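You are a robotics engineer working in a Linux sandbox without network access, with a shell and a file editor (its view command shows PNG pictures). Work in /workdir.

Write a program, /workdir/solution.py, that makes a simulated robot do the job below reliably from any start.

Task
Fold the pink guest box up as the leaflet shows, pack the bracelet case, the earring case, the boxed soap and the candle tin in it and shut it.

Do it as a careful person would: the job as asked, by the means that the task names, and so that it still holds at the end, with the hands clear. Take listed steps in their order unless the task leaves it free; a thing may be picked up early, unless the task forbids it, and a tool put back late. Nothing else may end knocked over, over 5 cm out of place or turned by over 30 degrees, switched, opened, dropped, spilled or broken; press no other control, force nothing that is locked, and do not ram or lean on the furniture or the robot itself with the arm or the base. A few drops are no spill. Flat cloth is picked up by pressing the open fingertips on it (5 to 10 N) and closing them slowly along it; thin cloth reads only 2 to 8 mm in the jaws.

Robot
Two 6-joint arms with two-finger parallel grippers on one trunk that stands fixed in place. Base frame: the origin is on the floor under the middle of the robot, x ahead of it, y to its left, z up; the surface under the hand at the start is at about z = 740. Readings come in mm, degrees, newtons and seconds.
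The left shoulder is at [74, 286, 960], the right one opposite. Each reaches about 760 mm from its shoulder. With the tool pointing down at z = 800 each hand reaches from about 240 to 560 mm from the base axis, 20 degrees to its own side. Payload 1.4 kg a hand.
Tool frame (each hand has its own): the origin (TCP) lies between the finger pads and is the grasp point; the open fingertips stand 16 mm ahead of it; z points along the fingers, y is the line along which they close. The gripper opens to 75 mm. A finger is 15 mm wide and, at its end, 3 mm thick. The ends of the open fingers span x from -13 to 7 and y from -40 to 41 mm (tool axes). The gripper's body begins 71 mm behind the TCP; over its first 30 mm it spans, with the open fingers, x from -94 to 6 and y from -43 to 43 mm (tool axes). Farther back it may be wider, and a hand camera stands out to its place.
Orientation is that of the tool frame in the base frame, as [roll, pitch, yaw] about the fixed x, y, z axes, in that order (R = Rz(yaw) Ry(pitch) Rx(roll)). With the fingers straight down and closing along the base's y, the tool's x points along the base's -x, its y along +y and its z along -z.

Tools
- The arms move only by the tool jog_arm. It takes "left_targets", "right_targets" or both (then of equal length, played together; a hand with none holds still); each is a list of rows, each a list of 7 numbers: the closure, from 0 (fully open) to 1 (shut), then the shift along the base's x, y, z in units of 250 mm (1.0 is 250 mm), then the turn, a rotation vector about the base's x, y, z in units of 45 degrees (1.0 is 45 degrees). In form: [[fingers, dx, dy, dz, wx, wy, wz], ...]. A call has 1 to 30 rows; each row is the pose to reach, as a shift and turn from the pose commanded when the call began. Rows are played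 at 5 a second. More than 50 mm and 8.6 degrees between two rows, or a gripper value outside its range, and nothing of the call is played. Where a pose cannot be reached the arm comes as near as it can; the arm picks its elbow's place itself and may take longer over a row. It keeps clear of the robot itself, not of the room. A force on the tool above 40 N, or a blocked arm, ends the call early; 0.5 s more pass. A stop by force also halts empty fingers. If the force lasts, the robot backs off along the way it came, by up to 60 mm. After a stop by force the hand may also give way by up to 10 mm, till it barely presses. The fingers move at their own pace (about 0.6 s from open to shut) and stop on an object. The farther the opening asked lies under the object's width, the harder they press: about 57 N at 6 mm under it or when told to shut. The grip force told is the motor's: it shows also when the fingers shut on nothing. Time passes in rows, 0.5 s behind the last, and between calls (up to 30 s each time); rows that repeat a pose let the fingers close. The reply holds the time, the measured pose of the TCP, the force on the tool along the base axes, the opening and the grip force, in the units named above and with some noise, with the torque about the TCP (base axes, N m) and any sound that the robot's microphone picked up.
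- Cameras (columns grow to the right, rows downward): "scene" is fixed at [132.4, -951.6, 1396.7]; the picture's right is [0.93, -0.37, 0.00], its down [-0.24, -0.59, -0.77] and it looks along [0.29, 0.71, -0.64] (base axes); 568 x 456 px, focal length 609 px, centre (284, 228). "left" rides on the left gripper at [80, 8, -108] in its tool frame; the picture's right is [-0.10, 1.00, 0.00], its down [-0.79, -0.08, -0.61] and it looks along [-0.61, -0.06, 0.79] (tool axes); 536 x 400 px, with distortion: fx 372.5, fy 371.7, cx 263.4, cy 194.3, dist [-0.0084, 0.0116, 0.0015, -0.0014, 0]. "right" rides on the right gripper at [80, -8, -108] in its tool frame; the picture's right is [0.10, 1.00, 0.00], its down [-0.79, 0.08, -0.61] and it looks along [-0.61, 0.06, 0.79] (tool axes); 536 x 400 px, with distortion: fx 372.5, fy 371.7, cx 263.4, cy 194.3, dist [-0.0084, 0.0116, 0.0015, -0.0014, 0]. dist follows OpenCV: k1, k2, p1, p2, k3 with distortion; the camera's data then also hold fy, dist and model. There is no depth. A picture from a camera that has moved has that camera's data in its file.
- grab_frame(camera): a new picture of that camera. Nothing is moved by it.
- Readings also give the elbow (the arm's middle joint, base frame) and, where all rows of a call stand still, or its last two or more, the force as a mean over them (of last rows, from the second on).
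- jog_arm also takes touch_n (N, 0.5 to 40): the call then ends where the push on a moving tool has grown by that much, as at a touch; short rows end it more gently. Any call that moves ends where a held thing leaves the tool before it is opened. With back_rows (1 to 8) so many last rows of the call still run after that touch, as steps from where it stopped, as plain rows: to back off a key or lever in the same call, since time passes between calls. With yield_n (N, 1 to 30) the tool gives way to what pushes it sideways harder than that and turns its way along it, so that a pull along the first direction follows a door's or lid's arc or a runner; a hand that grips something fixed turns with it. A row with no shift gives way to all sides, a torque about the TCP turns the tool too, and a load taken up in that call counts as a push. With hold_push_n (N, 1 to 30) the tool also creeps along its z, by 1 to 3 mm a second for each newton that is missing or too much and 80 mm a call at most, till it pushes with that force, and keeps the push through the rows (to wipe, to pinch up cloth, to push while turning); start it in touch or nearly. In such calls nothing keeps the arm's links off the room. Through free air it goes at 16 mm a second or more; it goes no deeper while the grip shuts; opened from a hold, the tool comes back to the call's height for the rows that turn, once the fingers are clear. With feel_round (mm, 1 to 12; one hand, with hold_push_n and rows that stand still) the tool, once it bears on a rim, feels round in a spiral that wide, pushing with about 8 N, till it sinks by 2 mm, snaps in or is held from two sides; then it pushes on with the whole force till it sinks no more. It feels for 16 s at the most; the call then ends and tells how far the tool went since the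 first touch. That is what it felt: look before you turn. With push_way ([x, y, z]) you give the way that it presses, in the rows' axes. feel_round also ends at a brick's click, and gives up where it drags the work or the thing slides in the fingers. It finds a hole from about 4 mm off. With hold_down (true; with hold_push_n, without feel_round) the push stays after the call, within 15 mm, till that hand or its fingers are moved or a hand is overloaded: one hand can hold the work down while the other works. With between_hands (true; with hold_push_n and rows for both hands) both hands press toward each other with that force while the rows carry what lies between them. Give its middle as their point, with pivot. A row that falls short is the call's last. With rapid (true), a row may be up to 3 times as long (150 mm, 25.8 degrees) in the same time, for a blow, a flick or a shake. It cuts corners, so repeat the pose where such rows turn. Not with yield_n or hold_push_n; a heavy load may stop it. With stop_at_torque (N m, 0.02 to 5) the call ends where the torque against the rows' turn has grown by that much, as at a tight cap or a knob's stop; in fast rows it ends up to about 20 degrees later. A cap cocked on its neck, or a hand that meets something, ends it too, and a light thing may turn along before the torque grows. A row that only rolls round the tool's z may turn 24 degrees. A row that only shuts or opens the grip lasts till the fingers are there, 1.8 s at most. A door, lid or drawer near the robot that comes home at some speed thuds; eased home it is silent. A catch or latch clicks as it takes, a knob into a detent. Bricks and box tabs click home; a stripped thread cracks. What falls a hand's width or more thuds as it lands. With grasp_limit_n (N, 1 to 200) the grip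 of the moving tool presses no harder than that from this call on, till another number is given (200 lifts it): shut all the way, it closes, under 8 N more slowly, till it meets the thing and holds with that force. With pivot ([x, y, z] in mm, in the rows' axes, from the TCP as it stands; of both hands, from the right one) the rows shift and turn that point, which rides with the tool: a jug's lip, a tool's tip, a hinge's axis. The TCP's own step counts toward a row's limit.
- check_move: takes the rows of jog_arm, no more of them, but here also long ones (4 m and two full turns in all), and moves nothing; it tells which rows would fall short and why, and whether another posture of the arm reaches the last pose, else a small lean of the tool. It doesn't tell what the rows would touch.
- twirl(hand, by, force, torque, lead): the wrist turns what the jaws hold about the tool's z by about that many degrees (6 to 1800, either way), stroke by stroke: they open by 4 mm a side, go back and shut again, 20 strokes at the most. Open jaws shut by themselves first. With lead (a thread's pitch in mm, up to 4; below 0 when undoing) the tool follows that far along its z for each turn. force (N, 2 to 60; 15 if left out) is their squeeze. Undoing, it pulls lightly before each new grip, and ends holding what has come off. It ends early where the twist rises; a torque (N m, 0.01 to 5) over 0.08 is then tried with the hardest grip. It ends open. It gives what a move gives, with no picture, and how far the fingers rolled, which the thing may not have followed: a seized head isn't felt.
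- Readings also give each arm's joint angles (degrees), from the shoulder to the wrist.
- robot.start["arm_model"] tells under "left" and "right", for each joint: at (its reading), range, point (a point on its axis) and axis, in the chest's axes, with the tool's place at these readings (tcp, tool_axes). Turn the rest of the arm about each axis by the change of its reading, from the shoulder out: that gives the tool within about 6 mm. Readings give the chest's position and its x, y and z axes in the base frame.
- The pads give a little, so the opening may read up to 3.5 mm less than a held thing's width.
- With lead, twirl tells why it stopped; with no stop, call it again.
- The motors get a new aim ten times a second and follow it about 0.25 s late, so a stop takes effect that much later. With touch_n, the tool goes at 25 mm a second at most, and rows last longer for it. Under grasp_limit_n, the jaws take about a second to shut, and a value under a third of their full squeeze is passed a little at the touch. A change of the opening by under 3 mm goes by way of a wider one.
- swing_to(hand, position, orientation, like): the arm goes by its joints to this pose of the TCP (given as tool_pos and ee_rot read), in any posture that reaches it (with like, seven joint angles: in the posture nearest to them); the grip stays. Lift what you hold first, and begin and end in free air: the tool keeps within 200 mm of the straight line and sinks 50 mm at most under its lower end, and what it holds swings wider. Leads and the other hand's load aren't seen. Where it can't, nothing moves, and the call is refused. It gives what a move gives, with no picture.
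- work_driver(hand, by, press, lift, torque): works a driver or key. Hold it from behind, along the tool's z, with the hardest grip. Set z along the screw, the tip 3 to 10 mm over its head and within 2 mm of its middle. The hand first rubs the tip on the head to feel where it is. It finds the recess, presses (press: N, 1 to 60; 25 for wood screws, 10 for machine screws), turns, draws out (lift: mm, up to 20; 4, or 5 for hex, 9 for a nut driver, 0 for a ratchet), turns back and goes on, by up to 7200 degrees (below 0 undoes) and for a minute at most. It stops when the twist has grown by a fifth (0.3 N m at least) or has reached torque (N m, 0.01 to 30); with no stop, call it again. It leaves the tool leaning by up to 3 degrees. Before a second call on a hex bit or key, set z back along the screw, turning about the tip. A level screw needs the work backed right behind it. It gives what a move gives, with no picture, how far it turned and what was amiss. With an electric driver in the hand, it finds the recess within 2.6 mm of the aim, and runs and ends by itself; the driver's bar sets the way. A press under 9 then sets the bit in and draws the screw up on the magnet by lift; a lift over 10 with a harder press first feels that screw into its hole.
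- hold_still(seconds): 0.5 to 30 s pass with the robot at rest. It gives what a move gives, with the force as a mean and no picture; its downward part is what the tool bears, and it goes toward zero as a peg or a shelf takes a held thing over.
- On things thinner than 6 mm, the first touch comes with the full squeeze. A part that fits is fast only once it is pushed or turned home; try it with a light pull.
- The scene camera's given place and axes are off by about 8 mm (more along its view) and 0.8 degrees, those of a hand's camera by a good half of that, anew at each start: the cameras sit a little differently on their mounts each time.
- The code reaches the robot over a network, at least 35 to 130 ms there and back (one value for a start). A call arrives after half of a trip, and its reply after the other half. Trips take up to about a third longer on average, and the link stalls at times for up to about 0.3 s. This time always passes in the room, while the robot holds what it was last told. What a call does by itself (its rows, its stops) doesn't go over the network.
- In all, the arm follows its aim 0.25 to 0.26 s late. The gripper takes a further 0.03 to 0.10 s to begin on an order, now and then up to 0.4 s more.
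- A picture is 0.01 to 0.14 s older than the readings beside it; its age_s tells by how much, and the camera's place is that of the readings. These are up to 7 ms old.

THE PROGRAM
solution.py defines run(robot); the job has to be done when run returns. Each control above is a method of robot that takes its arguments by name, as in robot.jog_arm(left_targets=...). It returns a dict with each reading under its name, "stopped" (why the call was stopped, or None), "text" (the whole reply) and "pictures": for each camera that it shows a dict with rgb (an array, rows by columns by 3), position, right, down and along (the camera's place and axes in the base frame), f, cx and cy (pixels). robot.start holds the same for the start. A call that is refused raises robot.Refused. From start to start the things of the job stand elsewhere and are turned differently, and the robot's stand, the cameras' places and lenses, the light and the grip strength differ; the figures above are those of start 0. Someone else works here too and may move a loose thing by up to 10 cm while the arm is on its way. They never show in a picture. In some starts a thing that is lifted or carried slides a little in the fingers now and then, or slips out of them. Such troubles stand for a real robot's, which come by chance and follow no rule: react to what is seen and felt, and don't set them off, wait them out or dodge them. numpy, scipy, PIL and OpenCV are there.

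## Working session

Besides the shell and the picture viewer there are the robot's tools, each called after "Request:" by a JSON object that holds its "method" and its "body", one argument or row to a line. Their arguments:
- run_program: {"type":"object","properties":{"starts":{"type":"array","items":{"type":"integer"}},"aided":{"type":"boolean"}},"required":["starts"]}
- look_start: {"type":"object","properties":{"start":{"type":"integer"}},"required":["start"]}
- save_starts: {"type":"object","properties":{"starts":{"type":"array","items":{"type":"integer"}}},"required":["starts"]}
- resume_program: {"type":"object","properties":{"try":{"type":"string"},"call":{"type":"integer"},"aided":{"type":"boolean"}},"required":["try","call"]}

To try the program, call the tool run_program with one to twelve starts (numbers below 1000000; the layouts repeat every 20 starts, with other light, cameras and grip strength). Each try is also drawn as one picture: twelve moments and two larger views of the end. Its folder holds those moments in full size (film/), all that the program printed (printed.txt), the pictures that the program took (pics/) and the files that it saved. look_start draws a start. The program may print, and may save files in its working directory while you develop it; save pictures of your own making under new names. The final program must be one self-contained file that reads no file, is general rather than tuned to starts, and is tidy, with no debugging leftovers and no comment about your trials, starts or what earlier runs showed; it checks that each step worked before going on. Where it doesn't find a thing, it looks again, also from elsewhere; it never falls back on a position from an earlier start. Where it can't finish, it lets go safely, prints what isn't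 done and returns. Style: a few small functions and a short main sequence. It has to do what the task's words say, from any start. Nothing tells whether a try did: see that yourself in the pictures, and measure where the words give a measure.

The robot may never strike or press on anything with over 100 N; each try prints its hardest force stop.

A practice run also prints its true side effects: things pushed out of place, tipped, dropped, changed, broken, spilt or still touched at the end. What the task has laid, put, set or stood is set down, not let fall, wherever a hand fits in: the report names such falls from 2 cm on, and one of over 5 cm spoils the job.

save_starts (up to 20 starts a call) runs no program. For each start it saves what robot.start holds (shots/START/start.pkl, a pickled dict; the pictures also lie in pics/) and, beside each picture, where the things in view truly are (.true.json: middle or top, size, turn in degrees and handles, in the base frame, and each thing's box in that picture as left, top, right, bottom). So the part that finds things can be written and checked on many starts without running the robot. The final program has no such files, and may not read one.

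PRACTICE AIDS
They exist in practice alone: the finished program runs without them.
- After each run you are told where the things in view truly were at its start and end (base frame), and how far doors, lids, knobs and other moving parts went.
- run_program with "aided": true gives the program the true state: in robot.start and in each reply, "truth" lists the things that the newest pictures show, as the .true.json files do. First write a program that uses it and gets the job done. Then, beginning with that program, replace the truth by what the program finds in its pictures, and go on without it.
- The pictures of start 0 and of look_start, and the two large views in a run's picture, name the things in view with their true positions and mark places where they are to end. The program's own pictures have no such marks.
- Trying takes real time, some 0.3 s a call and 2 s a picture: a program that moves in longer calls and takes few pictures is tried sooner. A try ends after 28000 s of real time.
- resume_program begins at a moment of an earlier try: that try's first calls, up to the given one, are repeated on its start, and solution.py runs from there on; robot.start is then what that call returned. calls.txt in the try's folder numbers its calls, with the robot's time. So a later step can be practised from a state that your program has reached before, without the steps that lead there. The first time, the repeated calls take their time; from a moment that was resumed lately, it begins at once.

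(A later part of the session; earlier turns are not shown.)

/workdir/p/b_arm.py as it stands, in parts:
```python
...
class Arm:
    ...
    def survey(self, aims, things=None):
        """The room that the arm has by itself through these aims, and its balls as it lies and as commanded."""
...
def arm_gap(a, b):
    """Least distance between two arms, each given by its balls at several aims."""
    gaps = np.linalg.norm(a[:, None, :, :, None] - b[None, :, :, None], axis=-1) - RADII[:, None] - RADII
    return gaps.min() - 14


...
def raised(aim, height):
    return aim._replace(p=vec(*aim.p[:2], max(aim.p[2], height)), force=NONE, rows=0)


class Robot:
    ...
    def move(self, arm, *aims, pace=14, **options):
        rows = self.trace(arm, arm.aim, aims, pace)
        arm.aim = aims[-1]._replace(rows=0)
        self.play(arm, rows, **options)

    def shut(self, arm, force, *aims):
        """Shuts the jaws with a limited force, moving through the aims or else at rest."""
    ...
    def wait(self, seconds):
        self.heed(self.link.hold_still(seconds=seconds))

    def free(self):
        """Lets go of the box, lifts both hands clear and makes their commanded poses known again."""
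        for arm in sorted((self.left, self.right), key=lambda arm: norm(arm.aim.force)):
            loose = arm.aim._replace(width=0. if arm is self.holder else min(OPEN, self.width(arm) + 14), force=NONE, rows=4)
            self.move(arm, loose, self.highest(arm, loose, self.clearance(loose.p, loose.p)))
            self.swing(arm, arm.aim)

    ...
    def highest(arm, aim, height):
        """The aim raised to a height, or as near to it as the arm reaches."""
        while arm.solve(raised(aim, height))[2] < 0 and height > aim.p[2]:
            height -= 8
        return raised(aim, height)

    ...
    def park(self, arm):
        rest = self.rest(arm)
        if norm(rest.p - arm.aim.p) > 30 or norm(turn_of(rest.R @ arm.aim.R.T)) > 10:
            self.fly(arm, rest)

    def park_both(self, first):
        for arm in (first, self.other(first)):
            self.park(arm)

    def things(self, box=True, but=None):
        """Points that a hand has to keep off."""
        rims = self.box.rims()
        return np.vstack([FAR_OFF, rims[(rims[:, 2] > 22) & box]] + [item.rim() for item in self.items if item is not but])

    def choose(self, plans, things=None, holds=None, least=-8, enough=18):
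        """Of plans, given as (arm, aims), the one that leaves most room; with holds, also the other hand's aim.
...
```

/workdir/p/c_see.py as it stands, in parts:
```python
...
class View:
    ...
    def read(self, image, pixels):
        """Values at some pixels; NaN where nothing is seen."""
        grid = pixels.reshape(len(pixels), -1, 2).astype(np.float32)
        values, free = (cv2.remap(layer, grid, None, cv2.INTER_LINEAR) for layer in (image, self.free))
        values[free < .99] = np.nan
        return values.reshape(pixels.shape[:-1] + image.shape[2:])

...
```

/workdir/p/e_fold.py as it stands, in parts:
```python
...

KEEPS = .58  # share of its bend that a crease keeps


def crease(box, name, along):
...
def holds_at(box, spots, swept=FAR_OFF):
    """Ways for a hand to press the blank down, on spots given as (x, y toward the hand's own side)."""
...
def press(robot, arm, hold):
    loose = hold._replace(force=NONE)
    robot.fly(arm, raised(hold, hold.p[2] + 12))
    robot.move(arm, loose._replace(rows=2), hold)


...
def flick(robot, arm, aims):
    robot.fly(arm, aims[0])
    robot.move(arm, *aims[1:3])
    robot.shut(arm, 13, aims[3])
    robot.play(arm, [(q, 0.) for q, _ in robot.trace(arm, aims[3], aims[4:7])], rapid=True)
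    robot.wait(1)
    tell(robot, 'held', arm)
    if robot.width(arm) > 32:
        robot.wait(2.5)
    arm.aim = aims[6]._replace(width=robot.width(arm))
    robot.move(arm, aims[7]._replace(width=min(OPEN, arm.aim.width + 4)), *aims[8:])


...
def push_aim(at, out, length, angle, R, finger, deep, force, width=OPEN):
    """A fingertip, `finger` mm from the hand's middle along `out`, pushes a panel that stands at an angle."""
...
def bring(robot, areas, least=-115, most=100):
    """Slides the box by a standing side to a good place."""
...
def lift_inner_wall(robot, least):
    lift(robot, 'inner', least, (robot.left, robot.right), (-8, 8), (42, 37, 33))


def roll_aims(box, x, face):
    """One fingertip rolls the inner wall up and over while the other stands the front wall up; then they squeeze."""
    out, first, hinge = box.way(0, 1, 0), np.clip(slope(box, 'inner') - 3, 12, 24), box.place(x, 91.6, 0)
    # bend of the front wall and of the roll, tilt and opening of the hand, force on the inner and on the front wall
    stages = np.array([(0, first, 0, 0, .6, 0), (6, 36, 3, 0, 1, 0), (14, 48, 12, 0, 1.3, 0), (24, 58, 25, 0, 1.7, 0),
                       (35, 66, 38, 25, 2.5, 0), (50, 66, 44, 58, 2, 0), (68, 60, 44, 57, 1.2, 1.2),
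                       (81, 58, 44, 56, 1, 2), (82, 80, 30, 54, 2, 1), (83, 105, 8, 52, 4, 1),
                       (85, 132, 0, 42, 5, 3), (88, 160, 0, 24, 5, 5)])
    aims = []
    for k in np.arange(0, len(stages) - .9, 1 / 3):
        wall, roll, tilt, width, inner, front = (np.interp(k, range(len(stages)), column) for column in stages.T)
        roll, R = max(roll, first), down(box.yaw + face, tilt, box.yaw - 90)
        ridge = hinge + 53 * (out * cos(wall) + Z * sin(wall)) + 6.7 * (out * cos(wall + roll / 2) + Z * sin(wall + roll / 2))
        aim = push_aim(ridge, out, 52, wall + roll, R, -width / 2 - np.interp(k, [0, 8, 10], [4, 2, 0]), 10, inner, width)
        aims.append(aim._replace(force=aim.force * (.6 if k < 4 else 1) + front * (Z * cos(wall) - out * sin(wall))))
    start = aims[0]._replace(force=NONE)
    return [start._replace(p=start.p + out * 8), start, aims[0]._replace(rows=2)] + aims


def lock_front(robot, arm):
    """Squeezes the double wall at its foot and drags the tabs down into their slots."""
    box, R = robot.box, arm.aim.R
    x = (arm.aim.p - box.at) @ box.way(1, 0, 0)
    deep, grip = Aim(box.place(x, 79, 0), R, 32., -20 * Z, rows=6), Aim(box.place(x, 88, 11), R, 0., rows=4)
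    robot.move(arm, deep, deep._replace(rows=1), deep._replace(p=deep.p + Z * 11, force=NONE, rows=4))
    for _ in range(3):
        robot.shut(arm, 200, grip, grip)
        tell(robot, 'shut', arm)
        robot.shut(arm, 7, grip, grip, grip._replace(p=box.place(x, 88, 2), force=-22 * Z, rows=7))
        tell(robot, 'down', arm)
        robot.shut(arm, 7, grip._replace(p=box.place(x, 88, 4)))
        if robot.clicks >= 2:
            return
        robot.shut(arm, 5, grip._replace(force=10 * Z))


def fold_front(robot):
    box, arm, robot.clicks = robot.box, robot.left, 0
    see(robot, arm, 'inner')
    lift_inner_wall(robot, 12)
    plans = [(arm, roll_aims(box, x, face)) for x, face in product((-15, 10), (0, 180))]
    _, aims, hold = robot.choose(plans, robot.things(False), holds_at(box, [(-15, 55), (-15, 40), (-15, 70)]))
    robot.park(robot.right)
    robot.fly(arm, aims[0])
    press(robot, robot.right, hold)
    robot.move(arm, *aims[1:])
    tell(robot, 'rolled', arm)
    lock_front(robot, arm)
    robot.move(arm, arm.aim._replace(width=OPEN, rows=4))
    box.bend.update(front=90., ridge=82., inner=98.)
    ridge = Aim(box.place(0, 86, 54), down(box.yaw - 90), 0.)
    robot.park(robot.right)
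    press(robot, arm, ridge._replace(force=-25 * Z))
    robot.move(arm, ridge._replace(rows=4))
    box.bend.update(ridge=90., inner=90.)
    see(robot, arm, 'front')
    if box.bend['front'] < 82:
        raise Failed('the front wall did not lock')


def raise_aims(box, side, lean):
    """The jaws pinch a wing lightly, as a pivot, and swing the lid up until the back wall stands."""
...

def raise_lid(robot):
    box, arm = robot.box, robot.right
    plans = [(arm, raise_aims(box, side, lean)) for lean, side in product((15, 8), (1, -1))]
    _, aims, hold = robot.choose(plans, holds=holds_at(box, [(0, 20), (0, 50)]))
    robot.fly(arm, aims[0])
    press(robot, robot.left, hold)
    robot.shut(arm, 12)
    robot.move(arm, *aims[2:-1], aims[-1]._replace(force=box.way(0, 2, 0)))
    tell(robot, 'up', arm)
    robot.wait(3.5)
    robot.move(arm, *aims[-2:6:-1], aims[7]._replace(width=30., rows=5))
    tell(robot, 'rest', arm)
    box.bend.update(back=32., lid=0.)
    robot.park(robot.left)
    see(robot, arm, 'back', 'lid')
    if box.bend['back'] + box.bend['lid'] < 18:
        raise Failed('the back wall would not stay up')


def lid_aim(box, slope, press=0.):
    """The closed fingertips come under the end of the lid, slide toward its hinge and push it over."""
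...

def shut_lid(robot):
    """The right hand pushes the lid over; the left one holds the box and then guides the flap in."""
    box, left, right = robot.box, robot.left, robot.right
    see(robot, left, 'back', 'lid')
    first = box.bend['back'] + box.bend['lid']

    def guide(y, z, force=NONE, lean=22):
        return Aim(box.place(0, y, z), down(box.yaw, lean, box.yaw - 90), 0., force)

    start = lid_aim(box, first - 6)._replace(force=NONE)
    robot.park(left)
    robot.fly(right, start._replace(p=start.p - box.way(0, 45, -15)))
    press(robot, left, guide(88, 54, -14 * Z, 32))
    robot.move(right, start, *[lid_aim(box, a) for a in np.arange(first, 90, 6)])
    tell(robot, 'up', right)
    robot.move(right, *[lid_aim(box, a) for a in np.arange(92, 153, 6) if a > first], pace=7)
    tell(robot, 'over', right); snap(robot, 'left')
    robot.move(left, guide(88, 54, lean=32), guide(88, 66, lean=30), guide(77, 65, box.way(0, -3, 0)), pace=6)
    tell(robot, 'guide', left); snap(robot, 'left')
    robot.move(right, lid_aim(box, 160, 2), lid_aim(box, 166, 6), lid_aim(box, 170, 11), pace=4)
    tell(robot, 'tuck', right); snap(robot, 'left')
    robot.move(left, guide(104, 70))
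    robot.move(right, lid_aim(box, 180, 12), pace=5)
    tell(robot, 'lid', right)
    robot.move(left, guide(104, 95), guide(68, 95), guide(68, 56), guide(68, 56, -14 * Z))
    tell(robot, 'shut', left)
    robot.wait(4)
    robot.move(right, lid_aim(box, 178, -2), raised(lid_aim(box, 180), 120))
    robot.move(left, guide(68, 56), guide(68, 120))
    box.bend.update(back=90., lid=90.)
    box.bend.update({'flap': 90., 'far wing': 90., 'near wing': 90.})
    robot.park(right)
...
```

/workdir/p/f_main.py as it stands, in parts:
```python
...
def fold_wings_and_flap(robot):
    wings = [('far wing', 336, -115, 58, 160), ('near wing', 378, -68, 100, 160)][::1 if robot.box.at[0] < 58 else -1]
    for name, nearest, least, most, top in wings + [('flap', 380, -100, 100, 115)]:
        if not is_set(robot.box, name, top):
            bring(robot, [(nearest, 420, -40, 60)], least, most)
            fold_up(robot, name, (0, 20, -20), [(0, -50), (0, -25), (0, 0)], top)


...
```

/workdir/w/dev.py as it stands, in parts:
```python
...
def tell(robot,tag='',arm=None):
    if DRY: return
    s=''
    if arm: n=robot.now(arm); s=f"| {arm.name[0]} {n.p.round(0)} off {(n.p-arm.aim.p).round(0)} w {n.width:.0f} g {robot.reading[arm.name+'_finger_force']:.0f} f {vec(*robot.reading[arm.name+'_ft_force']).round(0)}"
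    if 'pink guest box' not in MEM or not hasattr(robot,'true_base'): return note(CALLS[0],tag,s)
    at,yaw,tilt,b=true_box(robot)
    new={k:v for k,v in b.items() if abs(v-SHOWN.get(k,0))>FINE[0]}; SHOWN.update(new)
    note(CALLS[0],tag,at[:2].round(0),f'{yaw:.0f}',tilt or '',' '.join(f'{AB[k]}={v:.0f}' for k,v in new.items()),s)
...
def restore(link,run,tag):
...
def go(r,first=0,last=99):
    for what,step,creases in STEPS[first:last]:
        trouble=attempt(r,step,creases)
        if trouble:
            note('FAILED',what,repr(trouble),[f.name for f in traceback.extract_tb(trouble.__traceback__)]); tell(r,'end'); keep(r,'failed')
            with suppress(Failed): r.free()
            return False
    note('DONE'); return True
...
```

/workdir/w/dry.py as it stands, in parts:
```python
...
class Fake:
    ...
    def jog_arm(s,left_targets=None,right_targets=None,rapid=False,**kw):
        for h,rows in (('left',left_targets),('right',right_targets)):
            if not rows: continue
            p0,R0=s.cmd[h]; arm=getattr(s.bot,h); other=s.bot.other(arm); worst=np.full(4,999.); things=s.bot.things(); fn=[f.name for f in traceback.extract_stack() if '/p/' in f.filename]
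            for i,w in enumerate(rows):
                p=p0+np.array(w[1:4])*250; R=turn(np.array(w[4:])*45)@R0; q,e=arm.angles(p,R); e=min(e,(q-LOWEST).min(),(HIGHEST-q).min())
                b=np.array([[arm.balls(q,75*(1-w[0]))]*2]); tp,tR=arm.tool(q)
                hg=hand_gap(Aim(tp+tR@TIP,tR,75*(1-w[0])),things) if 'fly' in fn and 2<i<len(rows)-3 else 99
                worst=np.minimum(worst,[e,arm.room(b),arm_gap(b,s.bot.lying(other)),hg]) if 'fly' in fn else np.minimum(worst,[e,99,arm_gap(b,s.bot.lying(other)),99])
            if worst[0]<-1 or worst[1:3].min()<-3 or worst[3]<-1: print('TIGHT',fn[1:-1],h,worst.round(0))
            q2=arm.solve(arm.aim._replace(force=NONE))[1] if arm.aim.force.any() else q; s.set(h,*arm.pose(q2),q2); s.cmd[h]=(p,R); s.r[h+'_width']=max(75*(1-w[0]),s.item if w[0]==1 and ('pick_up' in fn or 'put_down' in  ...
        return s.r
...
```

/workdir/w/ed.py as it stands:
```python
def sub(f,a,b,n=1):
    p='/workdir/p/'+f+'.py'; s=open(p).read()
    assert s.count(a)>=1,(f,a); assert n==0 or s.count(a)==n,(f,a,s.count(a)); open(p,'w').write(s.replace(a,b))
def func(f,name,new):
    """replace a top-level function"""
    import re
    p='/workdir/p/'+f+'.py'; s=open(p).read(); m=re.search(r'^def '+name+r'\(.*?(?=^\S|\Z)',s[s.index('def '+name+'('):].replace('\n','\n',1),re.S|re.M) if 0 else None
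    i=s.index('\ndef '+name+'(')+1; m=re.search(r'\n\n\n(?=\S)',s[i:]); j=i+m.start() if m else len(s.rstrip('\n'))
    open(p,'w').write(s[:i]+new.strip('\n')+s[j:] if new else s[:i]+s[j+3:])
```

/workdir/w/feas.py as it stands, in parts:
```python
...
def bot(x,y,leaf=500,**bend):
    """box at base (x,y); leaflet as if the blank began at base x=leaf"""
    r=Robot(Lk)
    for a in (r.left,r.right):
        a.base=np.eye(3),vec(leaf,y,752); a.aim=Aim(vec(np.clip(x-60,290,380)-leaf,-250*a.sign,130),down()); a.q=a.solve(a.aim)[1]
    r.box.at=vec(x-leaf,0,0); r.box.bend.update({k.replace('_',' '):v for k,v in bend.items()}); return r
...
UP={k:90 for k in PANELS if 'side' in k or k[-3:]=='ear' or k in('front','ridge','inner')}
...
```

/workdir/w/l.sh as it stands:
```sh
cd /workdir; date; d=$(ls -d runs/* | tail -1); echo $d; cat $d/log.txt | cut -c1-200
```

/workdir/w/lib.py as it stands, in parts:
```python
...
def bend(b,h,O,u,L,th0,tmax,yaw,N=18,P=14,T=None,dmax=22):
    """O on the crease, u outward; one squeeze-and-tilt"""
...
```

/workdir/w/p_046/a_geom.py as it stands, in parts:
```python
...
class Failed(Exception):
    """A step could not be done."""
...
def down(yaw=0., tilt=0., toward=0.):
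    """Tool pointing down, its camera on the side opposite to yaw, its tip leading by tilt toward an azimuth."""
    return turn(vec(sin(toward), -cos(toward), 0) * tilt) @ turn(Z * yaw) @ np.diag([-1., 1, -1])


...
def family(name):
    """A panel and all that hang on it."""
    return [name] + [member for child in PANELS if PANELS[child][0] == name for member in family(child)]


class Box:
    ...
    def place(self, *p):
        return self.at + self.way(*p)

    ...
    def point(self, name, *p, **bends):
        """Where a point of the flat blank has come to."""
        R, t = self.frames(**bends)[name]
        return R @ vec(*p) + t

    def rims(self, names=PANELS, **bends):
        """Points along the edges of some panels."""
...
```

Request:
{"method": "resume_program", "body": {
  "try": "049_start108",
  "call": 284,
  "aided": true
}}

```text
start 108: the program ran to its end; ended at 620 s after 13 calls; force stops 0; side effects: guest box is still touched; guest box front is still touched; guest box inner is still touched; picture: runs/051_start108/film.png
truly, at the start (base frame, mm): pink guest box middle [346.0, -79.0, 750.0], turned -179.0 degrees; bracelet case middle [330.0, 309.0, 760.0], turned -144.0 degrees; pink guest box inside top [346.0, -80.0, 752.0], turned -179.0 degrees; earring case middle [218.0, 163.0, 762.0], turned 115.0 degrees; boxed soap middle [444.0, 347.0, 759.0], turned 48.0 degrees; candle tin middle [503.0, -434.0, 762.0], turned -2.0 degrees; pink guest box right side middle [233.0, -80.0, 750.0], turned to -0.0 degrees (shut 90.0, open 0.0); pink guest box inner wall middle [344.0, 99.0, 750.0], turned to 0.0 degrees (shut 90.0, open 0.0); packing board middle [347.0, -100.0, 744.0], turned -89.0 degrees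; pink guest box wall top middle [344.0, 70.0, 750.0], turned to 0.0 degrees (shut 90.0, open 0.0); pink guest box right front ear middle [232.0, 37.0, 750.0], turned to -0.0 degrees (shut 90.0, open 0.0); pink guest box front wall middle [345.0, 40.0, 750.0], turned to -0.0 degrees (shut 90.0, open 0.0); pink guest box right back ear middle [235.0, -198.0, 750.0], turned to 0.0 degrees (shut 90.0, open 0.0); pink guest box back wall middle [348.0, -197.0, 750.0], turned to -0.0 degrees (shut 90.0, open 0.0); pink guest box left side middle [459.0, -77.0, 750.0], turned to -0.0 degrees (shut 90.0, open 0.0); pink guest box left front ear middle [458.0, 41.0, 750.0], turned to -0.0 degrees (shut 90.0, open 0.0)
truly, at the end (base frame, mm): pink guest box middle [386.0, -82.0, 750.0], turned 179.0 degrees; bracelet case middle [329.0, 308.0, 760.0], turned -144.0 degrees; pink guest box inside top [386.0, -84.0, 752.0], turned 179.0 degrees; earring case middle [217.0, 163.0, 762.0], turned 115.0 degrees; boxed soap middle [444.0, 349.0, 759.0], turned 48.0 degrees; candle tin middle [502.0, -434.0, 762.0], turned -2.0 degrees; pink guest box front wall middle [388.0, 10.0, 777.0], turned to 89.6 degrees (shut 90.0, open 0.0); pink guest box inner wall middle [387.0, 3.0, 778.0], turned to 100.0 degrees (shut 90.0, open 0.0); pink guest box wall top middle [388.0, 6.0, 804.0], turned to 80.4 degrees (shut 90.0, open 0.0); pink guest box right front ear middle [330.0, 7.0, 778.0], turned to 89.6 degrees (shut 90.0, open 0.0); packing board middle [346.0, -100.0, 744.0], turned -89.0 degrees; pink guest box right back ear middle [326.0, -169.0, 778.0], turned to 89.9 degrees (shut 90.0, open 0.0); pink guest box back wall middle [384.0, -200.0, 750.0], turned to 0.1 degrees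 (shut 90.0, open 0.0); pink guest box left back ear middle [442.0, -172.0, 778.0], turned to 88.8 degrees (shut 90.0, open 0.0); pink guest box right side middle [299.0, -81.0, 777.0], turned to 88.8 degrees (shut 90.0, open 0.0); pink guest box left side middle [473.0, -84.0, 777.0], turned to 88.8 degrees (shut 90.0, open 0.0)
truly, parts that move: pink guest box right side turns from 90 (shut) to 0 (open) degrees: -0 at the start, -0 to 90 on the way, 88.8 at the end; pink guest box inner wall turns from 90 (shut) to 0 (open) degrees: 0 at the start, 0 to 109.2 on the way, 100 at the end; pink guest box wall top turns from 90 (shut) to 0 (open) degrees: 0 at the start, 0 to 97.2 on the way, 80.4 at the end; pink guest box right front ear turns from 90 (shut) to 0 (open) degrees: -0 at the start, -0 to 89.6 on the way, 89.6 at the end; pink guest box front wall turns from 90 (shut) to 0 (open) degrees: -0 at the start, -0 to 89.9 on the way, 89.6 at the end; pink guest box right back ear turns from 90 (shut) to 0 (open) degrees: 0 at the start, 0 to 89.9 on the way, 89.9 at the end; pink guest box back wall turns from 90 (shut) to 0 (open) degrees: -0 at the start, -0 to 4.7 on the way, 0.1 at the end; pink guest box left side turns from 90 (shut) to 0 (open) degrees: -0 at the start, -0 to 90 on the way, 88.8 at the end
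```

```bash
sh /workdir/w/l.sh
```

```text
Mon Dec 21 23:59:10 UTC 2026
runs/051_start108
[27.4 78.3 14.5] [-0.  -0.4 -1.7] 24.0 -12.0 [0. 0. 0. 0. 0. 0.]
285 deep0.25 [41. -5.] -2  Sn=90 Sf=90 Efn=90 Ebn=90 Ebf=89 F=89 T=97 I=62 | l [27. 76.  8.] off [-0. -1. -3.] w 27 g 1 f [-1. -0.  4.]
286 deep0.50 [41. -5.] -2  I=61 | l [28. 76.  0.] off [ 0. -1. -7.] w 28 g 6 f [ 0. -1.  8.]
287 deep0.75 [41. -5.] -2   | l [27. 76. -0.] off [-0. -0. -4.] w 30 g 0 f [-1.  0. 14.]
288 deep1.00 [41. -5.] -2   | l [26. 76. -1.] off [-1.  1. -1.] w 32 g 0 f [-1.  1. 19.]
289 deep [41. -5.] -2  T=96 I=58 | l [27. 74.  3.] off [-0. -1. -8.] w 32 g 2 f [-1. -1. -6.]
290 shut [41. -5.] -2  Sn=88 Sf=88 F=90 T=71 I=109 | l [27. 84.  3.] off [-1. -0. -8.] w 8 g 52 f [ 3. -5.  1.]
291 up [40. -5.] -2 5 I=108 B=5 | l [26. 83. 19.] off [-2. -2. -5.] w 11 g 7 f [  7. -10. -12.]
292 regrip [40. -4.] -2 3 T=72 B=3 | l [25. 84. 13.] off [-3. -0. -9.] w 9 g 8 f [-2.  0. -4.]
293 down 18 8 [40. -4.] -2  B=0 | l [25. 85.  4.] off [ -2.   1. -14.] w 9 g 7 f [ 5. -4. -0.]
   ! 294 ['heard: click, click']
294 down 14 16 [40. -4.] -2  T=80 I=100 | l [25. 85.  1.] off [ -2.   1. -13.] w 9 g 7 f [ 1. -3. 10.]
295 down 10 22 [40. -4.] -2   | l [25. 86. -1.] off [ -3.   1. -11.] w 9 g 7 f [-1.  1. 18.]
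296 down 6 26 [40. -4.] -2   | l [25. 86. -1.] off [-3.  2. -7.] w 10 g 6 f [ 1. -2. 24.]
297 down 2 28 [40. -4.] -2   | l [24. 87. -2.] off [-4.  3. -4.] w 10 g 6 f [ 0.  0. 27.]
```

```bash
cd /workdir; python3 - <<'E'
import sys; sys.path.insert(0,'/workdir/w')
from ed import *
func('e_fold','roll_aims','''
def roll_aims(box, x, face):
    """One fingertip rolls the inner wall up and over while the other stands the front wall up; then they squeeze."""
    out, hinge, first = box.way(0, 1, 0), box.place(x, 91.6, 0), box.bend['ridge'] + box.bend['inner'] - 3
    # bend of the front wall and of the roll, tilt and opening of the hand, force on the inner and on the front wall
    if box.bend['front'] < 25:
        first = np.clip(first, 12, 24)
        stages = [(0, first, 0, 0, .6, 0), (6, 36, 3, 0, 1, 0), (14, 48, 12, 0, 1.3, 0), (24, 58, 25, 0, 1.7, 0),
                  (35, 66, 38, 25, 2.5, 0), (50, 66, 44, 58, 2, 0), (68, 60, 44, 57, 1.2, 1.2), (81, 58, 44, 56, 1, 2),
                  (82, 80, 30, 54, 2, 1)]
    else:
        stages = [(box.bend['front'], first - 12, 28, 70, 0, 0), (box.bend['front'], first, 28, 66, 1, 0),
                  (70, max(first, 85), 22, 56, 2, 1.2)]
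    stages, aims = np.array(stages + [(83, 105, 8, 52, 4, 1), (85, 132, 0, 42, 5, 3), (88, 160, 0, 24, 5, 5)]), []
    for k in np.arange(0, len(stages) - .9, 1 / 3):
        wall, roll, tilt, width, inner, front = (np.interp(k, range(len(stages)), column) for column in stages.T)
        R, finger = down(box.yaw + face, tilt, box.yaw - 90), -width / 2 - np.interp(wall + roll, [15, 162, 217], [4, 2, 0])
        ridge = hinge + 53 * (out * cos(wall) + Z * sin(wall)) + 6.7 * (out * cos(wall + roll / 2) + Z * sin(wall + roll / 2))
        aim = push_aim(ridge, out, 52, wall + roll, R, finger, 10, inner, width)
        aims.append(aim._replace(force=aim.force * (.6 if wall < 35 else 1) + front * (Z * cos(wall) - out * sin(wall))))
    start = aims[0]._replace(force=NONE)
    return [start._replace(p=start.p + out * 8 * (start.width == 0)), start, aims[0]._replace(rows=2)] + aims
''')
func('e_fold','lock_front','''
def lock_front(robot, arm, x):
    """Squeezes the double wall at its foot and drags the tabs down into their slots."""
    def aim(y, z, width, push, rows):
        return Aim(robot.box.place(x, y, z), arm.aim.R, width, -push * Z, rows=rows)

    robot.move(arm, aim(79, 5, 28, 3, 5), aim(79, 0, 28, 10, 5))
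    for squeeze in (8, 10, 12):
        robot.move(arm, aim(80, 16, 28, 0, 6))
        robot.shut(arm, 200, aim(88, 14, 0, 0, 4))
        tell(robot, 'shut', arm)
        robot.shut(arm, squeeze, aim(88, 14, 0, 0, 5), aim(88, 2, 0, 20, 12))
        tell(robot, 'down', arm)
        robot.shut(arm, squeeze, aim(88, 4, 0, 0, 4))
        if robot.clicks >= 2:
            return


def roll_front(robot):
    box, arm, robot.clicks = robot.box, robot.left, 0
    if box.bend['front'] < 25:
        box.bend.update(front=0., ridge=0.)
        see(robot, arm, 'inner')
        lift_inner_wall(robot, 12)
    plans = [(arm, roll_aims(box, x, face)) for x, face in product((-15, 10), (0, 180))]
    _, aims, hold = robot.choose(plans, robot.things(False), holds_at(box, [(-15, 55), (-15, 40), (-15, 70)]))
    robot.park(robot.right)
    robot.fly(arm, aims[0])
    press(robot, robot.right, hold)
    box.bend.update(HALF_ROLLED)
    try:
        robot.move(arm, *aims[1:])
        tell(robot, 'rolled', arm)
        lock_front(robot, arm, (aims[-1].p - box.at) @ box.way(1, 0, 0))
    finally:
        robot.move(arm, arm.aim._replace(width=OPEN, force=NONE, rows=4))
    if not robot.clicks:
        raise Failed('the tabs did not click home')
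''')
func('e_fold','fold_front','''
def fold_front(robot):
    """Rolls the front wall over the ears, locks it and presses its top down."""
    box, arm = robot.box, robot.left
    if box.bend['front']:
        see(robot, arm, 'front', 'inner')
    if box.bend['front'] < 82:
        roll_front(robot)
    box.bend.update(front=90., ridge=90., inner=90.)
    ridge = Aim(box.place(0, 86, 54), down(box.yaw - 90), 0.)
    robot.park(robot.right)
    press(robot, arm, ridge._replace(force=-25 * Z))
    robot.move(arm, ridge._replace(rows=4))
    see(robot, arm, 'front')
    if box.bend['front'] < 82:
        box.bend.update(HALF_ROLLED)
        raise Failed('the front wall did not lock')
''')
sub('e_fold',"a crease keeps\n","a crease keeps\nHALF_ROLLED = {'front': 51., 'ridge': 45., 'inner': 55.}  # how the front wall stands if it is rolled but not locked\n")
sub('e_fold',"    robot.shut(arm, 13, aims[3])\n","    robot.shut(arm, 13, aims[3])\n    tell(robot, 'edge', arm)\n")
E
cat > solution.py <<'E'
import sys; sys.path.insert(0,'/workdir/w')
import dev
from dev import *
def run(link):
    robot=dev.restore(link,'049_start108','rolled'); FINE[0]=1
    box, arm = robot.box, robot.left
    robot.shut(arm,200); tell(robot,'shut high',arm)
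    box.bend.update(HALF_ROLLED)
    robot.move(arm, arm.aim._replace(width=OPEN, force=NONE, rows=4))
    robot.free(); robot.park_both(robot.left); tell(robot,'freed')
    go(robot,5,6); tell(robot,'end')
E
```

```text
(no output)
```

Request:
{"method": "resume_program", "body": {
  "try": "049_start108",
  "call": 284,
  "aided": true
}}

```text
start 108: the program ran to its end; ended at 676 s after 34 calls; force stops 0; side effects: none; picture: runs/052_start108/film.png
truly, at the start (base frame, mm): pink guest box middle [346.0, -79.0, 750.0], turned -179.0 degrees; bracelet case middle [330.0, 309.0, 760.0], turned -144.0 degrees; pink guest box inside top [346.0, -80.0, 752.0], turned -179.0 degrees; earring case middle [218.0, 163.0, 762.0], turned 115.0 degrees; boxed soap middle [444.0, 347.0, 759.0], turned 48.0 degrees; candle tin middle [503.0, -434.0, 762.0], turned -2.0 degrees; pink guest box right side middle [233.0, -80.0, 750.0], turned to -0.0 degrees (shut 90.0, open 0.0); pink guest box inner wall middle [344.0, 99.0, 750.0], turned to 0.0 degrees (shut 90.0, open 0.0); packing board middle [347.0, -100.0, 744.0], turned -89.0 degrees; pink guest box wall top middle [344.0, 70.0, 750.0], turned to 0.0 degrees (shut 90.0, open 0.0); pink guest box right front ear middle [232.0, 37.0, 750.0], turned to -0.0 degrees (shut 90.0, open 0.0); pink guest box front wall middle [345.0, 40.0, 750.0], turned to -0.0 degrees (shut 90.0, open 0.0); pink guest box right back ear middle [235.0, -198.0, 750.0], turned to 0.0 degrees (shut 90.0, open 0.0); pink guest box back wall middle [348.0, -197.0, 750.0], turned to -0.0 degrees (shut 90.0, open 0.0); pink guest box left side middle [459.0, -77.0, 750.0], turned to -0.0 degrees (shut 90.0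, open 0.0); pink guest box left front ear middle [458.0, 41.0, 750.0], turned to -0.0 degrees (shut 90.0, open 0.0)
truly, at the end (base frame, mm): pink guest box middle [386.0, -83.0, 751.0], turned 179.0 degrees; bracelet case middle [329.0, 308.0, 760.0], turned -144.0 degrees; pink guest box inside top [386.0, -85.0, 752.0], turned 179.0 degrees; earring case middle [217.0, 163.0, 762.0], turned 115.0 degrees; boxed soap middle [444.0, 349.0, 759.0], turned 48.0 degrees; candle tin middle [502.0, -434.0, 762.0], turned -2.0 degrees; pink guest box lid middle [381.0, -314.0, 750.0], turned to 0.1 degrees (shut 90.0, open 0.0); pink guest box right front ear middle [331.0, 7.0, 777.0], turned to 89.6 degrees (shut 90.0, open 0.0); pink guest box right lid wing middle [278.0, -315.0, 751.0], turned to 0.1 degrees (shut 90.0, open 0.0); pink guest box wall top middle [388.0, 6.0, 804.0], turned to 89.6 degrees (shut 90.0, open 0.0); pink guest box lid flap middle [379.0, -423.0, 750.0], turned to 0.0 degrees (shut 90.0, open 0.0); pink guest box right side middle [299.0, -81.0, 777.0], turned to 89.2 degrees (shut 90.0, open 0.0); pink guest box front wall middle [388.0, 9.0, 777.0], turned to 89.5 degrees (shut 90.0, open 0.0); pink guest box right back ear middle [327.0, -170.0, 778.0], turned to 89.9 degrees (shut 90.0, open 0.0); pink guest box back wall middle [384.0, -201.0, 751.0], turned to -0.2 degrees (shut 90.0, open 0.0); pink guest box left lid wing middle [484.0, -320.0, 751.0], turned to 0.1 degrees (shut 90.0, open 0.0)
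truly, parts that move: pink guest box right side turns from 90 (shut) to 0 (open) degrees: -0 at the start, -0 to 90 on the way, 89.2 at the end; pink guest box inner wall turns from 90 (shut) to 0 (open) degrees: 0 at the start, 0 to 108 on the way, 89.6 at the end; pink guest box wall top turns from 90 (shut) to 0 (open) degrees: 0 at the start, 0 to 97.2 on the way, 89.6 at the end; pink guest box right front ear turns from 90 (shut) to 0 (open) degrees: -0 at the start, -0 to 89.7 on the way, 89.6 at the end; pink guest box front wall turns from 90 (shut) to 0 (open) degrees: -0 at the start, -0 to 90.1 on the way, 89.5 at the end; pink guest box right back ear turns from 90 (shut) to 0 (open) degrees: 0 at the start, 0 to 89.9 on the way, 89.9 at the end; pink guest box back wall turns from 90 (shut) to 0 (open) degrees: -0 at the start, -0.2 to 0.1 on the way, -0.2 at the end; pink guest box left side turns from 90 (shut) to 0 (open) degrees: -0 at the start, -0 to 90 on the way, 89.2 at the end
```

```bash
sh /workdir/w/l.sh
```

```text
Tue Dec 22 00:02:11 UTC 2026
runs/052_start108
285 shut high [41. -5.] -2  Sn=90 Sf=90 Efn=90 Ebn=90 Ebf=89 F=90 T=88 I=74 | l [26. 78. 24.] off [-1.  0. 10.] w 18 g 51 f [-3.  3.  5.]
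292 freed [41. -5.] -2  Efn=88 F=50 T=52 I=35 
296 see [39. -6.] -2.2 q0.79 err [-1.8 -1.1] -0.4 F=50/50 I=42/87
300 rolled [41. -5.] -2  Efn=90 Eff=90 F=89 T=90 I=64 | l [28. 76. 23.] off [ 0. -1.  9.] w 24 g 1 f [ 0. -0.  4.]
303 shut [40. -5.] -2  Sn=88 T=72 I=108 | l [28. 83.  3.] off [ -0.   0. -11.] w 8 g 53 f [ 9. -7. -5.]
304 down [40. -5.] -2  T=79 I=102 | l [27. 84. -1.] off [-0.  1. -3.] w 9 g 11 f [ 0. -1. 19.]
307 shut [40. -5.] -2   | l [28. 83. 13.] off [ 0. -0. -1.] w 8 g 53 f [ 3. -2.  0.]
   ! 308 ['heard: click, click']
308 down [40. -5.] -2  T=84 I=96 | l [28. 84. -0.] off [-0.  1. -2.] w 9 g 10 f [-2.  1. 20.]
318 see [39. -6.] -1.9 q0.84 err [-1.1 -1.4] -0.2 F=86/90
KEPT fold_front 318 675.9 cpu 12
DONE
318 end [40. -5.] -2  T=90 I=90 
```

```bash
cd /workdir; python3 - <<'E'
import sys; sys.path.insert(0,'/workdir/w')
from ed import *
sub('e_fold',"""    for squeeze in (8, 10, 12):
        robot.move(arm, aim(80, 16, 28, 0, 6))
        robot.shut(arm, 200, aim(88, 14, 0, 0, 4))""","""    for squeeze, rise in ((8, 20), (10, 15), (10, 11), (12, 15)):
        robot.move(arm, aim(80, rise + 2, 28, 0, 6))
        robot.shut(arm, 200, aim(88, rise, 0, 0, 4))""")
sub('e_fold',"aim(88, 14, 0, 0, 5), aim(88, 2","aim(88, rise, 0, 0, 5), aim(88, 2")
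sub('e_fold',"box.bend['front'] < 82","box.bend['front'] < 76",2)
E
cat > w/t34.py <<'E'
import sys; sys.path.insert(0,'/workdir/w')
from feas import *
for yaw in (-5,0,5):
  print('yaw',yaw)
  for y in (63,10,-20,-43):
    out=[]
    for x in (377,395,415,437):
        r=bot(x,y,**UP,flap=68,far_wing=95,near_wing=90,back=30); box=r.box; box.yaw=yaw
        def guide(y, z, force=NONE, lean=22): return Aim(box.place(0, y, z), down(box.yaw, lean, box.yaw - 90), 0., force)
        st=lid_aim(box,24)._replace(force=NONE); pre=st._replace(p=st.p-box.way(0,45,-15))
        a=r.right.survey([pre,st])[0]; b=r.right.survey([lid_aim(box,k) for k in range(30,181,10)])[0]
        g=[guide(88,54,-14*Z,32),guide(77,65),guide(104,95),guide(68,56,-14*Z)]; c,gb=r.left.survey(g)
        rb=r.right.survey([lid_aim(box,152),lid_aim(box,170,11),lid_aim(box,180,12)])[1]
        out.append(f'{a:4.0f}{b:4.0f}{c:4.0f}{arm_gap(gb,rb) if gb is not None and rb is not None else -99:4.0f}')
    print(y,' | '.join(out))
print(pre.p,st.p,r.box.rims(['flap']).min(0),r.box.rims(['flap']).max(0))
E
python3 w/t34.py; grep -n -A12 "KEPT pack_all" runs/046_start110/log.txt | cut -c1-200 | head -20
```

```text
yaw -5
63   90  93  99  49 |   94  93  99  49 |   94  93  99  49 |   94  93  92  49
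10   81  93  99  49 |   78  93  99  49 |   74  93  99  49 |   68  92  96  49
-20   64  85  99  49 |   60  83  99  49 |   55  79  99  49 |   49  73  96  49
-43   50  71  99  49 |   47  68  99  49 |   41  65  99  49 |   34  59  95  49
yaw 0
63   90  93  99  49 |   85  93  99  49 |   78  93  99  49 |   69  92  99  49
10   59  82  99  49 |   54  77  99  49 |   46  71  99  49 |   37  63  99  49
-20   42  64  99  49 |   36  60  99  49 |   28  54  99  49 |   17  45  99  49
-43   29  51  99  49 |   22  46  99  49 |   13  40  99  49 | -104  32  99  49
yaw 5
63   64  87  95  49 |   56  80  99  49 |   45  71  99  49 |   31  59  99  49
10   34  58  92  49 |   25  51  99  49 |   13  42  99  49 | -110  30  99  49
-20   16  42  90  49 |    7  35  99  49 | -112  26  99  49 | -138  12  99  49
-43 -103  29  89  49 | -114  22  99  49 | -131  12  99  49 | -170-107  99  49
[ -34.5 -325.8   83.8] [ -38.4 -281.    68.8] [-115.8 -291.9  111.5] [  39.6 -272.9  157.2]
159:KEPT pack_all 559 1228.9 cpu 221
160-563 see [-56.  -7.] 12.8 q0.65 err [-4.5  1.3] 0.3 B=33/29 L=-8/-1
161-   ! 565 ['right hand out of reach, approached as far as the arm can: row 14 (row 14: joint 4 at its end (1 is at the shoulder); short by 12.0 mm and 4.0 degrees)']
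162-RETRY HeldUp('the right arm could not swing') ['attempt', 'shut_lid', 'fly', 'swing']
163-566 retry [-52.  -8.] 13  B=23 L=-3 P=70 
164-575 see [-54. -10.] 12.6 q0.53 err [-2.6 -1.6] 0.1 B=23/23 L=-5/-3
165-577 see [-54. -10.] 12.7 q0.69 err [-2.1 -1.3] 0.2 B=22/23 L=-2/-3
166-   ! 579 ['right hand out of reach, approached as far as the arm can: row 7 (row 7: joint 4 at its end (1 is at the shoulder); short by 23.0 mm and 5.0 degrees)']
167-RETRY HeldUp('the right arm could not swing') ['attempt', 'shut_lid', 'fly', 'swing']
168-580 retry [-52.  -8.] 13  B=9 L=-4 P=62 
169-589 see [-54.  -9.] 12.5 q0.57 err [-2.4 -0.5] -0.0 B=8/7 L=-5/-4
170-595 up [-52.  -8.] 13  B=2 | r [ -30. -116.  109.] off [-0.  3.  4.] w 0
171-596 over [-52.  -9.] 13   | r [-52. -32.  89.] off [-2. -3. -4.] w 0
```

```bash
cd /workdir; python3 - <<'E'
import sys; sys.path.insert(0,'/workdir/w')
from ed import *
func('e_fold','raise_lid','''
def front_aim(box, y, z, force=NONE, lean=22):
    """The closed fingertips over the middle of the front wall, the hand leaning away from the lid."""
    return Aim(box.place(0, y, z), down(box.yaw, lean, box.yaw - 90), 0., force)


def raise_lid(robot):
    box, arm = robot.box, robot.right
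    plans = [(arm, raise_aims(box, side, lean)) for lean, side in product((15, 8), (1, -1))]
    _, aims, hold = robot.choose(plans, holds=lambda _: [front_aim(box, 88, 54, -14 * Z, 32)])
    robot.fly(arm, aims[0])
    press(robot, robot.left, hold)
    robot.shut(arm, 12)
    robot.move(arm, *aims[2:-1], aims[-1]._replace(force=box.way(0, 2, 0)))
    tell(robot, 'up', arm)
    robot.wait(3.5)
    robot.move(arm, *aims[-2:6:-1], aims[7]._replace(width=30., rows=5))
    tell(robot, 'rest', arm)
    box.bend.update(back=32., lid=0.)
    robot.park(robot.left)
    see(robot, arm, 'back', 'lid')
    if box.bend['back'] + box.bend['lid'] < 18:
        raise Failed('the back wall would not stay up')
''')
func('e_fold','lid_aim','''
def lid_aim(box, slope, press=0., lean=48):
    """The closed fingertips come under the end of the lid, slide toward its hinge and push it over."""
    lid = np.interp(slope, [50, 70, 88, 102, 124, 180], [0, 8, 14, 20, 34, 90])
    reach = np.interp(slope, [62, 86, 135, 157], [150, 55, 55, 90])
    R = down(box.yaw, np.interp(slope, [40, 70, 86, 120], [lean, 48, 48, 40]), box.yaw + 90)
    under = box.point('lid', 0, -318, -7, back=slope - lid, lid=lid) + R[:, 2] * 25
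    on_face = box.point('lid', 0, -145 - reach, -5, back=slope - lid, lid=lid)
    share = np.clip((slope - 50) / 12, 0, 1)
    force = np.interp(slope, [45, 90, 135, 157], [0, 1.5, 3, 2]) + press
    return Aim(under + (on_face - under) * share, R, 0., box.way(0, sin(slope), cos(slope)) * force)


def lift_aims(box, lean):
    """The hand comes down behind the lid and lifts it until it is about upright."""
    first = box.bend['back'] + box.bend['lid']
    start = lid_aim(box, first - 6, lean=lean)._replace(force=NONE)
    behind = start._replace(p=start.p - box.way(0, 45, -15))
    above = raised(behind, box.rims()[:, 2].max() + 25)._replace(R=down(box.yaw, 10, box.yaw + 90))
    return [above, behind, start] + [lid_aim(box, a, lean=lean) for a in np.arange(first, 90, 6)]


def tuck_flap(robot):
    """The left fingertip bends the flap in behind the front wall while the right hand presses the lid down."""
    box, left, right = robot.box, robot.left, robot.right
    robot.move(left, front_aim(box, 88, 54, lean=32), front_aim(box, 88, 66, lean=30),
               front_aim(box, 77, 65, box.way(0, -3, 0)), pace=6)
    tell(robot, 'guide', left)
    robot.move(right, lid_aim(box, 160, 2), lid_aim(box, 166, 6), lid_aim(box, 170, 11), pace=4)
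    tell(robot, 'tuck', right)
    robot.move(left, front_aim(box, 104, 70))
    robot.move(right, lid_aim(box, 180, 12), pace=5)
    tell(robot, 'lid', right)
    robot.move(left, *(front_aim(box, *spot) for spot in ((104, 95), (68, 95), (68, 56), (68, 56, -14 * Z))))
    tell(robot, 'shut', left)
    robot.wait(4)
    robot.move(right, lid_aim(box, 178, -2), robot.highest(right, lid_aim(box, 180), 120))
    robot.move(left, front_aim(box, 68, 56), front_aim(box, 68, 120))
''')
func('e_fold','shut_lid','''
def shut_lid(robot):
    """The right hand pushes the lid over while the left one holds the box."""
    box, left, right = robot.box, robot.left, robot.right
    see(robot, right, 'back', 'lid')
    if box.bend['back'] + box.bend['lid'] < 18:
        raise_lid(robot)
    first = box.bend['back'] + box.bend['lid']
    _, aims, _ = robot.choose([(right, lift_aims(box, lean)) for lean in (48, 41, 34, 28)], enough=14)
    robot.fly(right, aims[0])
    press(robot, left, front_aim(box, 88, 54, -14 * Z, 32))
    robot.move(right, *aims[1:])
    tell(robot, 'up', right)
    box.bend.update(back=55., lid=50.)
    robot.move(right, *[lid_aim(box, a) for a in np.arange(92, 153, 6) if a > min(first, 150)], pace=7)
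    tell(robot, 'over', right)
    tuck_flap(robot)
    box.bend.update(dict.fromkeys(family('back'), 90.))
    robot.park(right)
    see(robot, left, 'back', 'lid')
    robot.park(left)
    if box.bend['back'] + box.bend['lid'] < 174:
        raise Failed('the lid did not stay shut')
''')
sub('f_main',"bring(robot, [(nearest, 420, -40, 60)], least, most)","bring(robot, [(nearest, 420, -36, 60)], least, most)")
s=open('/workdir/w/dry.py').read()
s=s.replace("else 0); s.r['t']","else 2.5*('turn_ear' in fn)); s.r[h+'_finger_force']=50; s.r['t']")
open('/workdir/w/dry.py','w').write(s)
E
(python3 w/dry.py 0 1 2 3 4 5 6 7 8 9 > /tmp/d0.txt 2>&1 &  python3 w/dry.py 10 11 12 13 14 15 16 17 18 19 > /tmp/d1.txt 2>&1; wait); cat /tmp/d0.txt /tmp/d1.txt | grep -v -e pick -e 'bring \[' -e 'in the way' -e '^  t '| awk '!(s==$0){print} {s=$0}' | cut -c1-130 | head -120
```

```text
Still running in the background as job /tmp/bash_jobs.1000/ace624b600b3 (pid 7560).
```

```bash
cat /tmp/bash_jobs.1000/ace624b600b3/rc 2>/dev/null; cat /tmp/d0.txt /tmp/d1.txt | grep -v -e pick -e 'bring \[' -e 'in the way' -e '^  t ' | head -100; wc -l /workdir/p/*.py
```

```text
  196 /workdir/p/a_geom.py
  399 /workdir/p/b_arm.py
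  409 /workdir/p/c_see.py
  122 /workdir/p/c_see2.py
  142 /workdir/p/d_pack.py
  416 /workdir/p/e_fold.py
  101 /workdir/p/f_main.py
 1785 total
```

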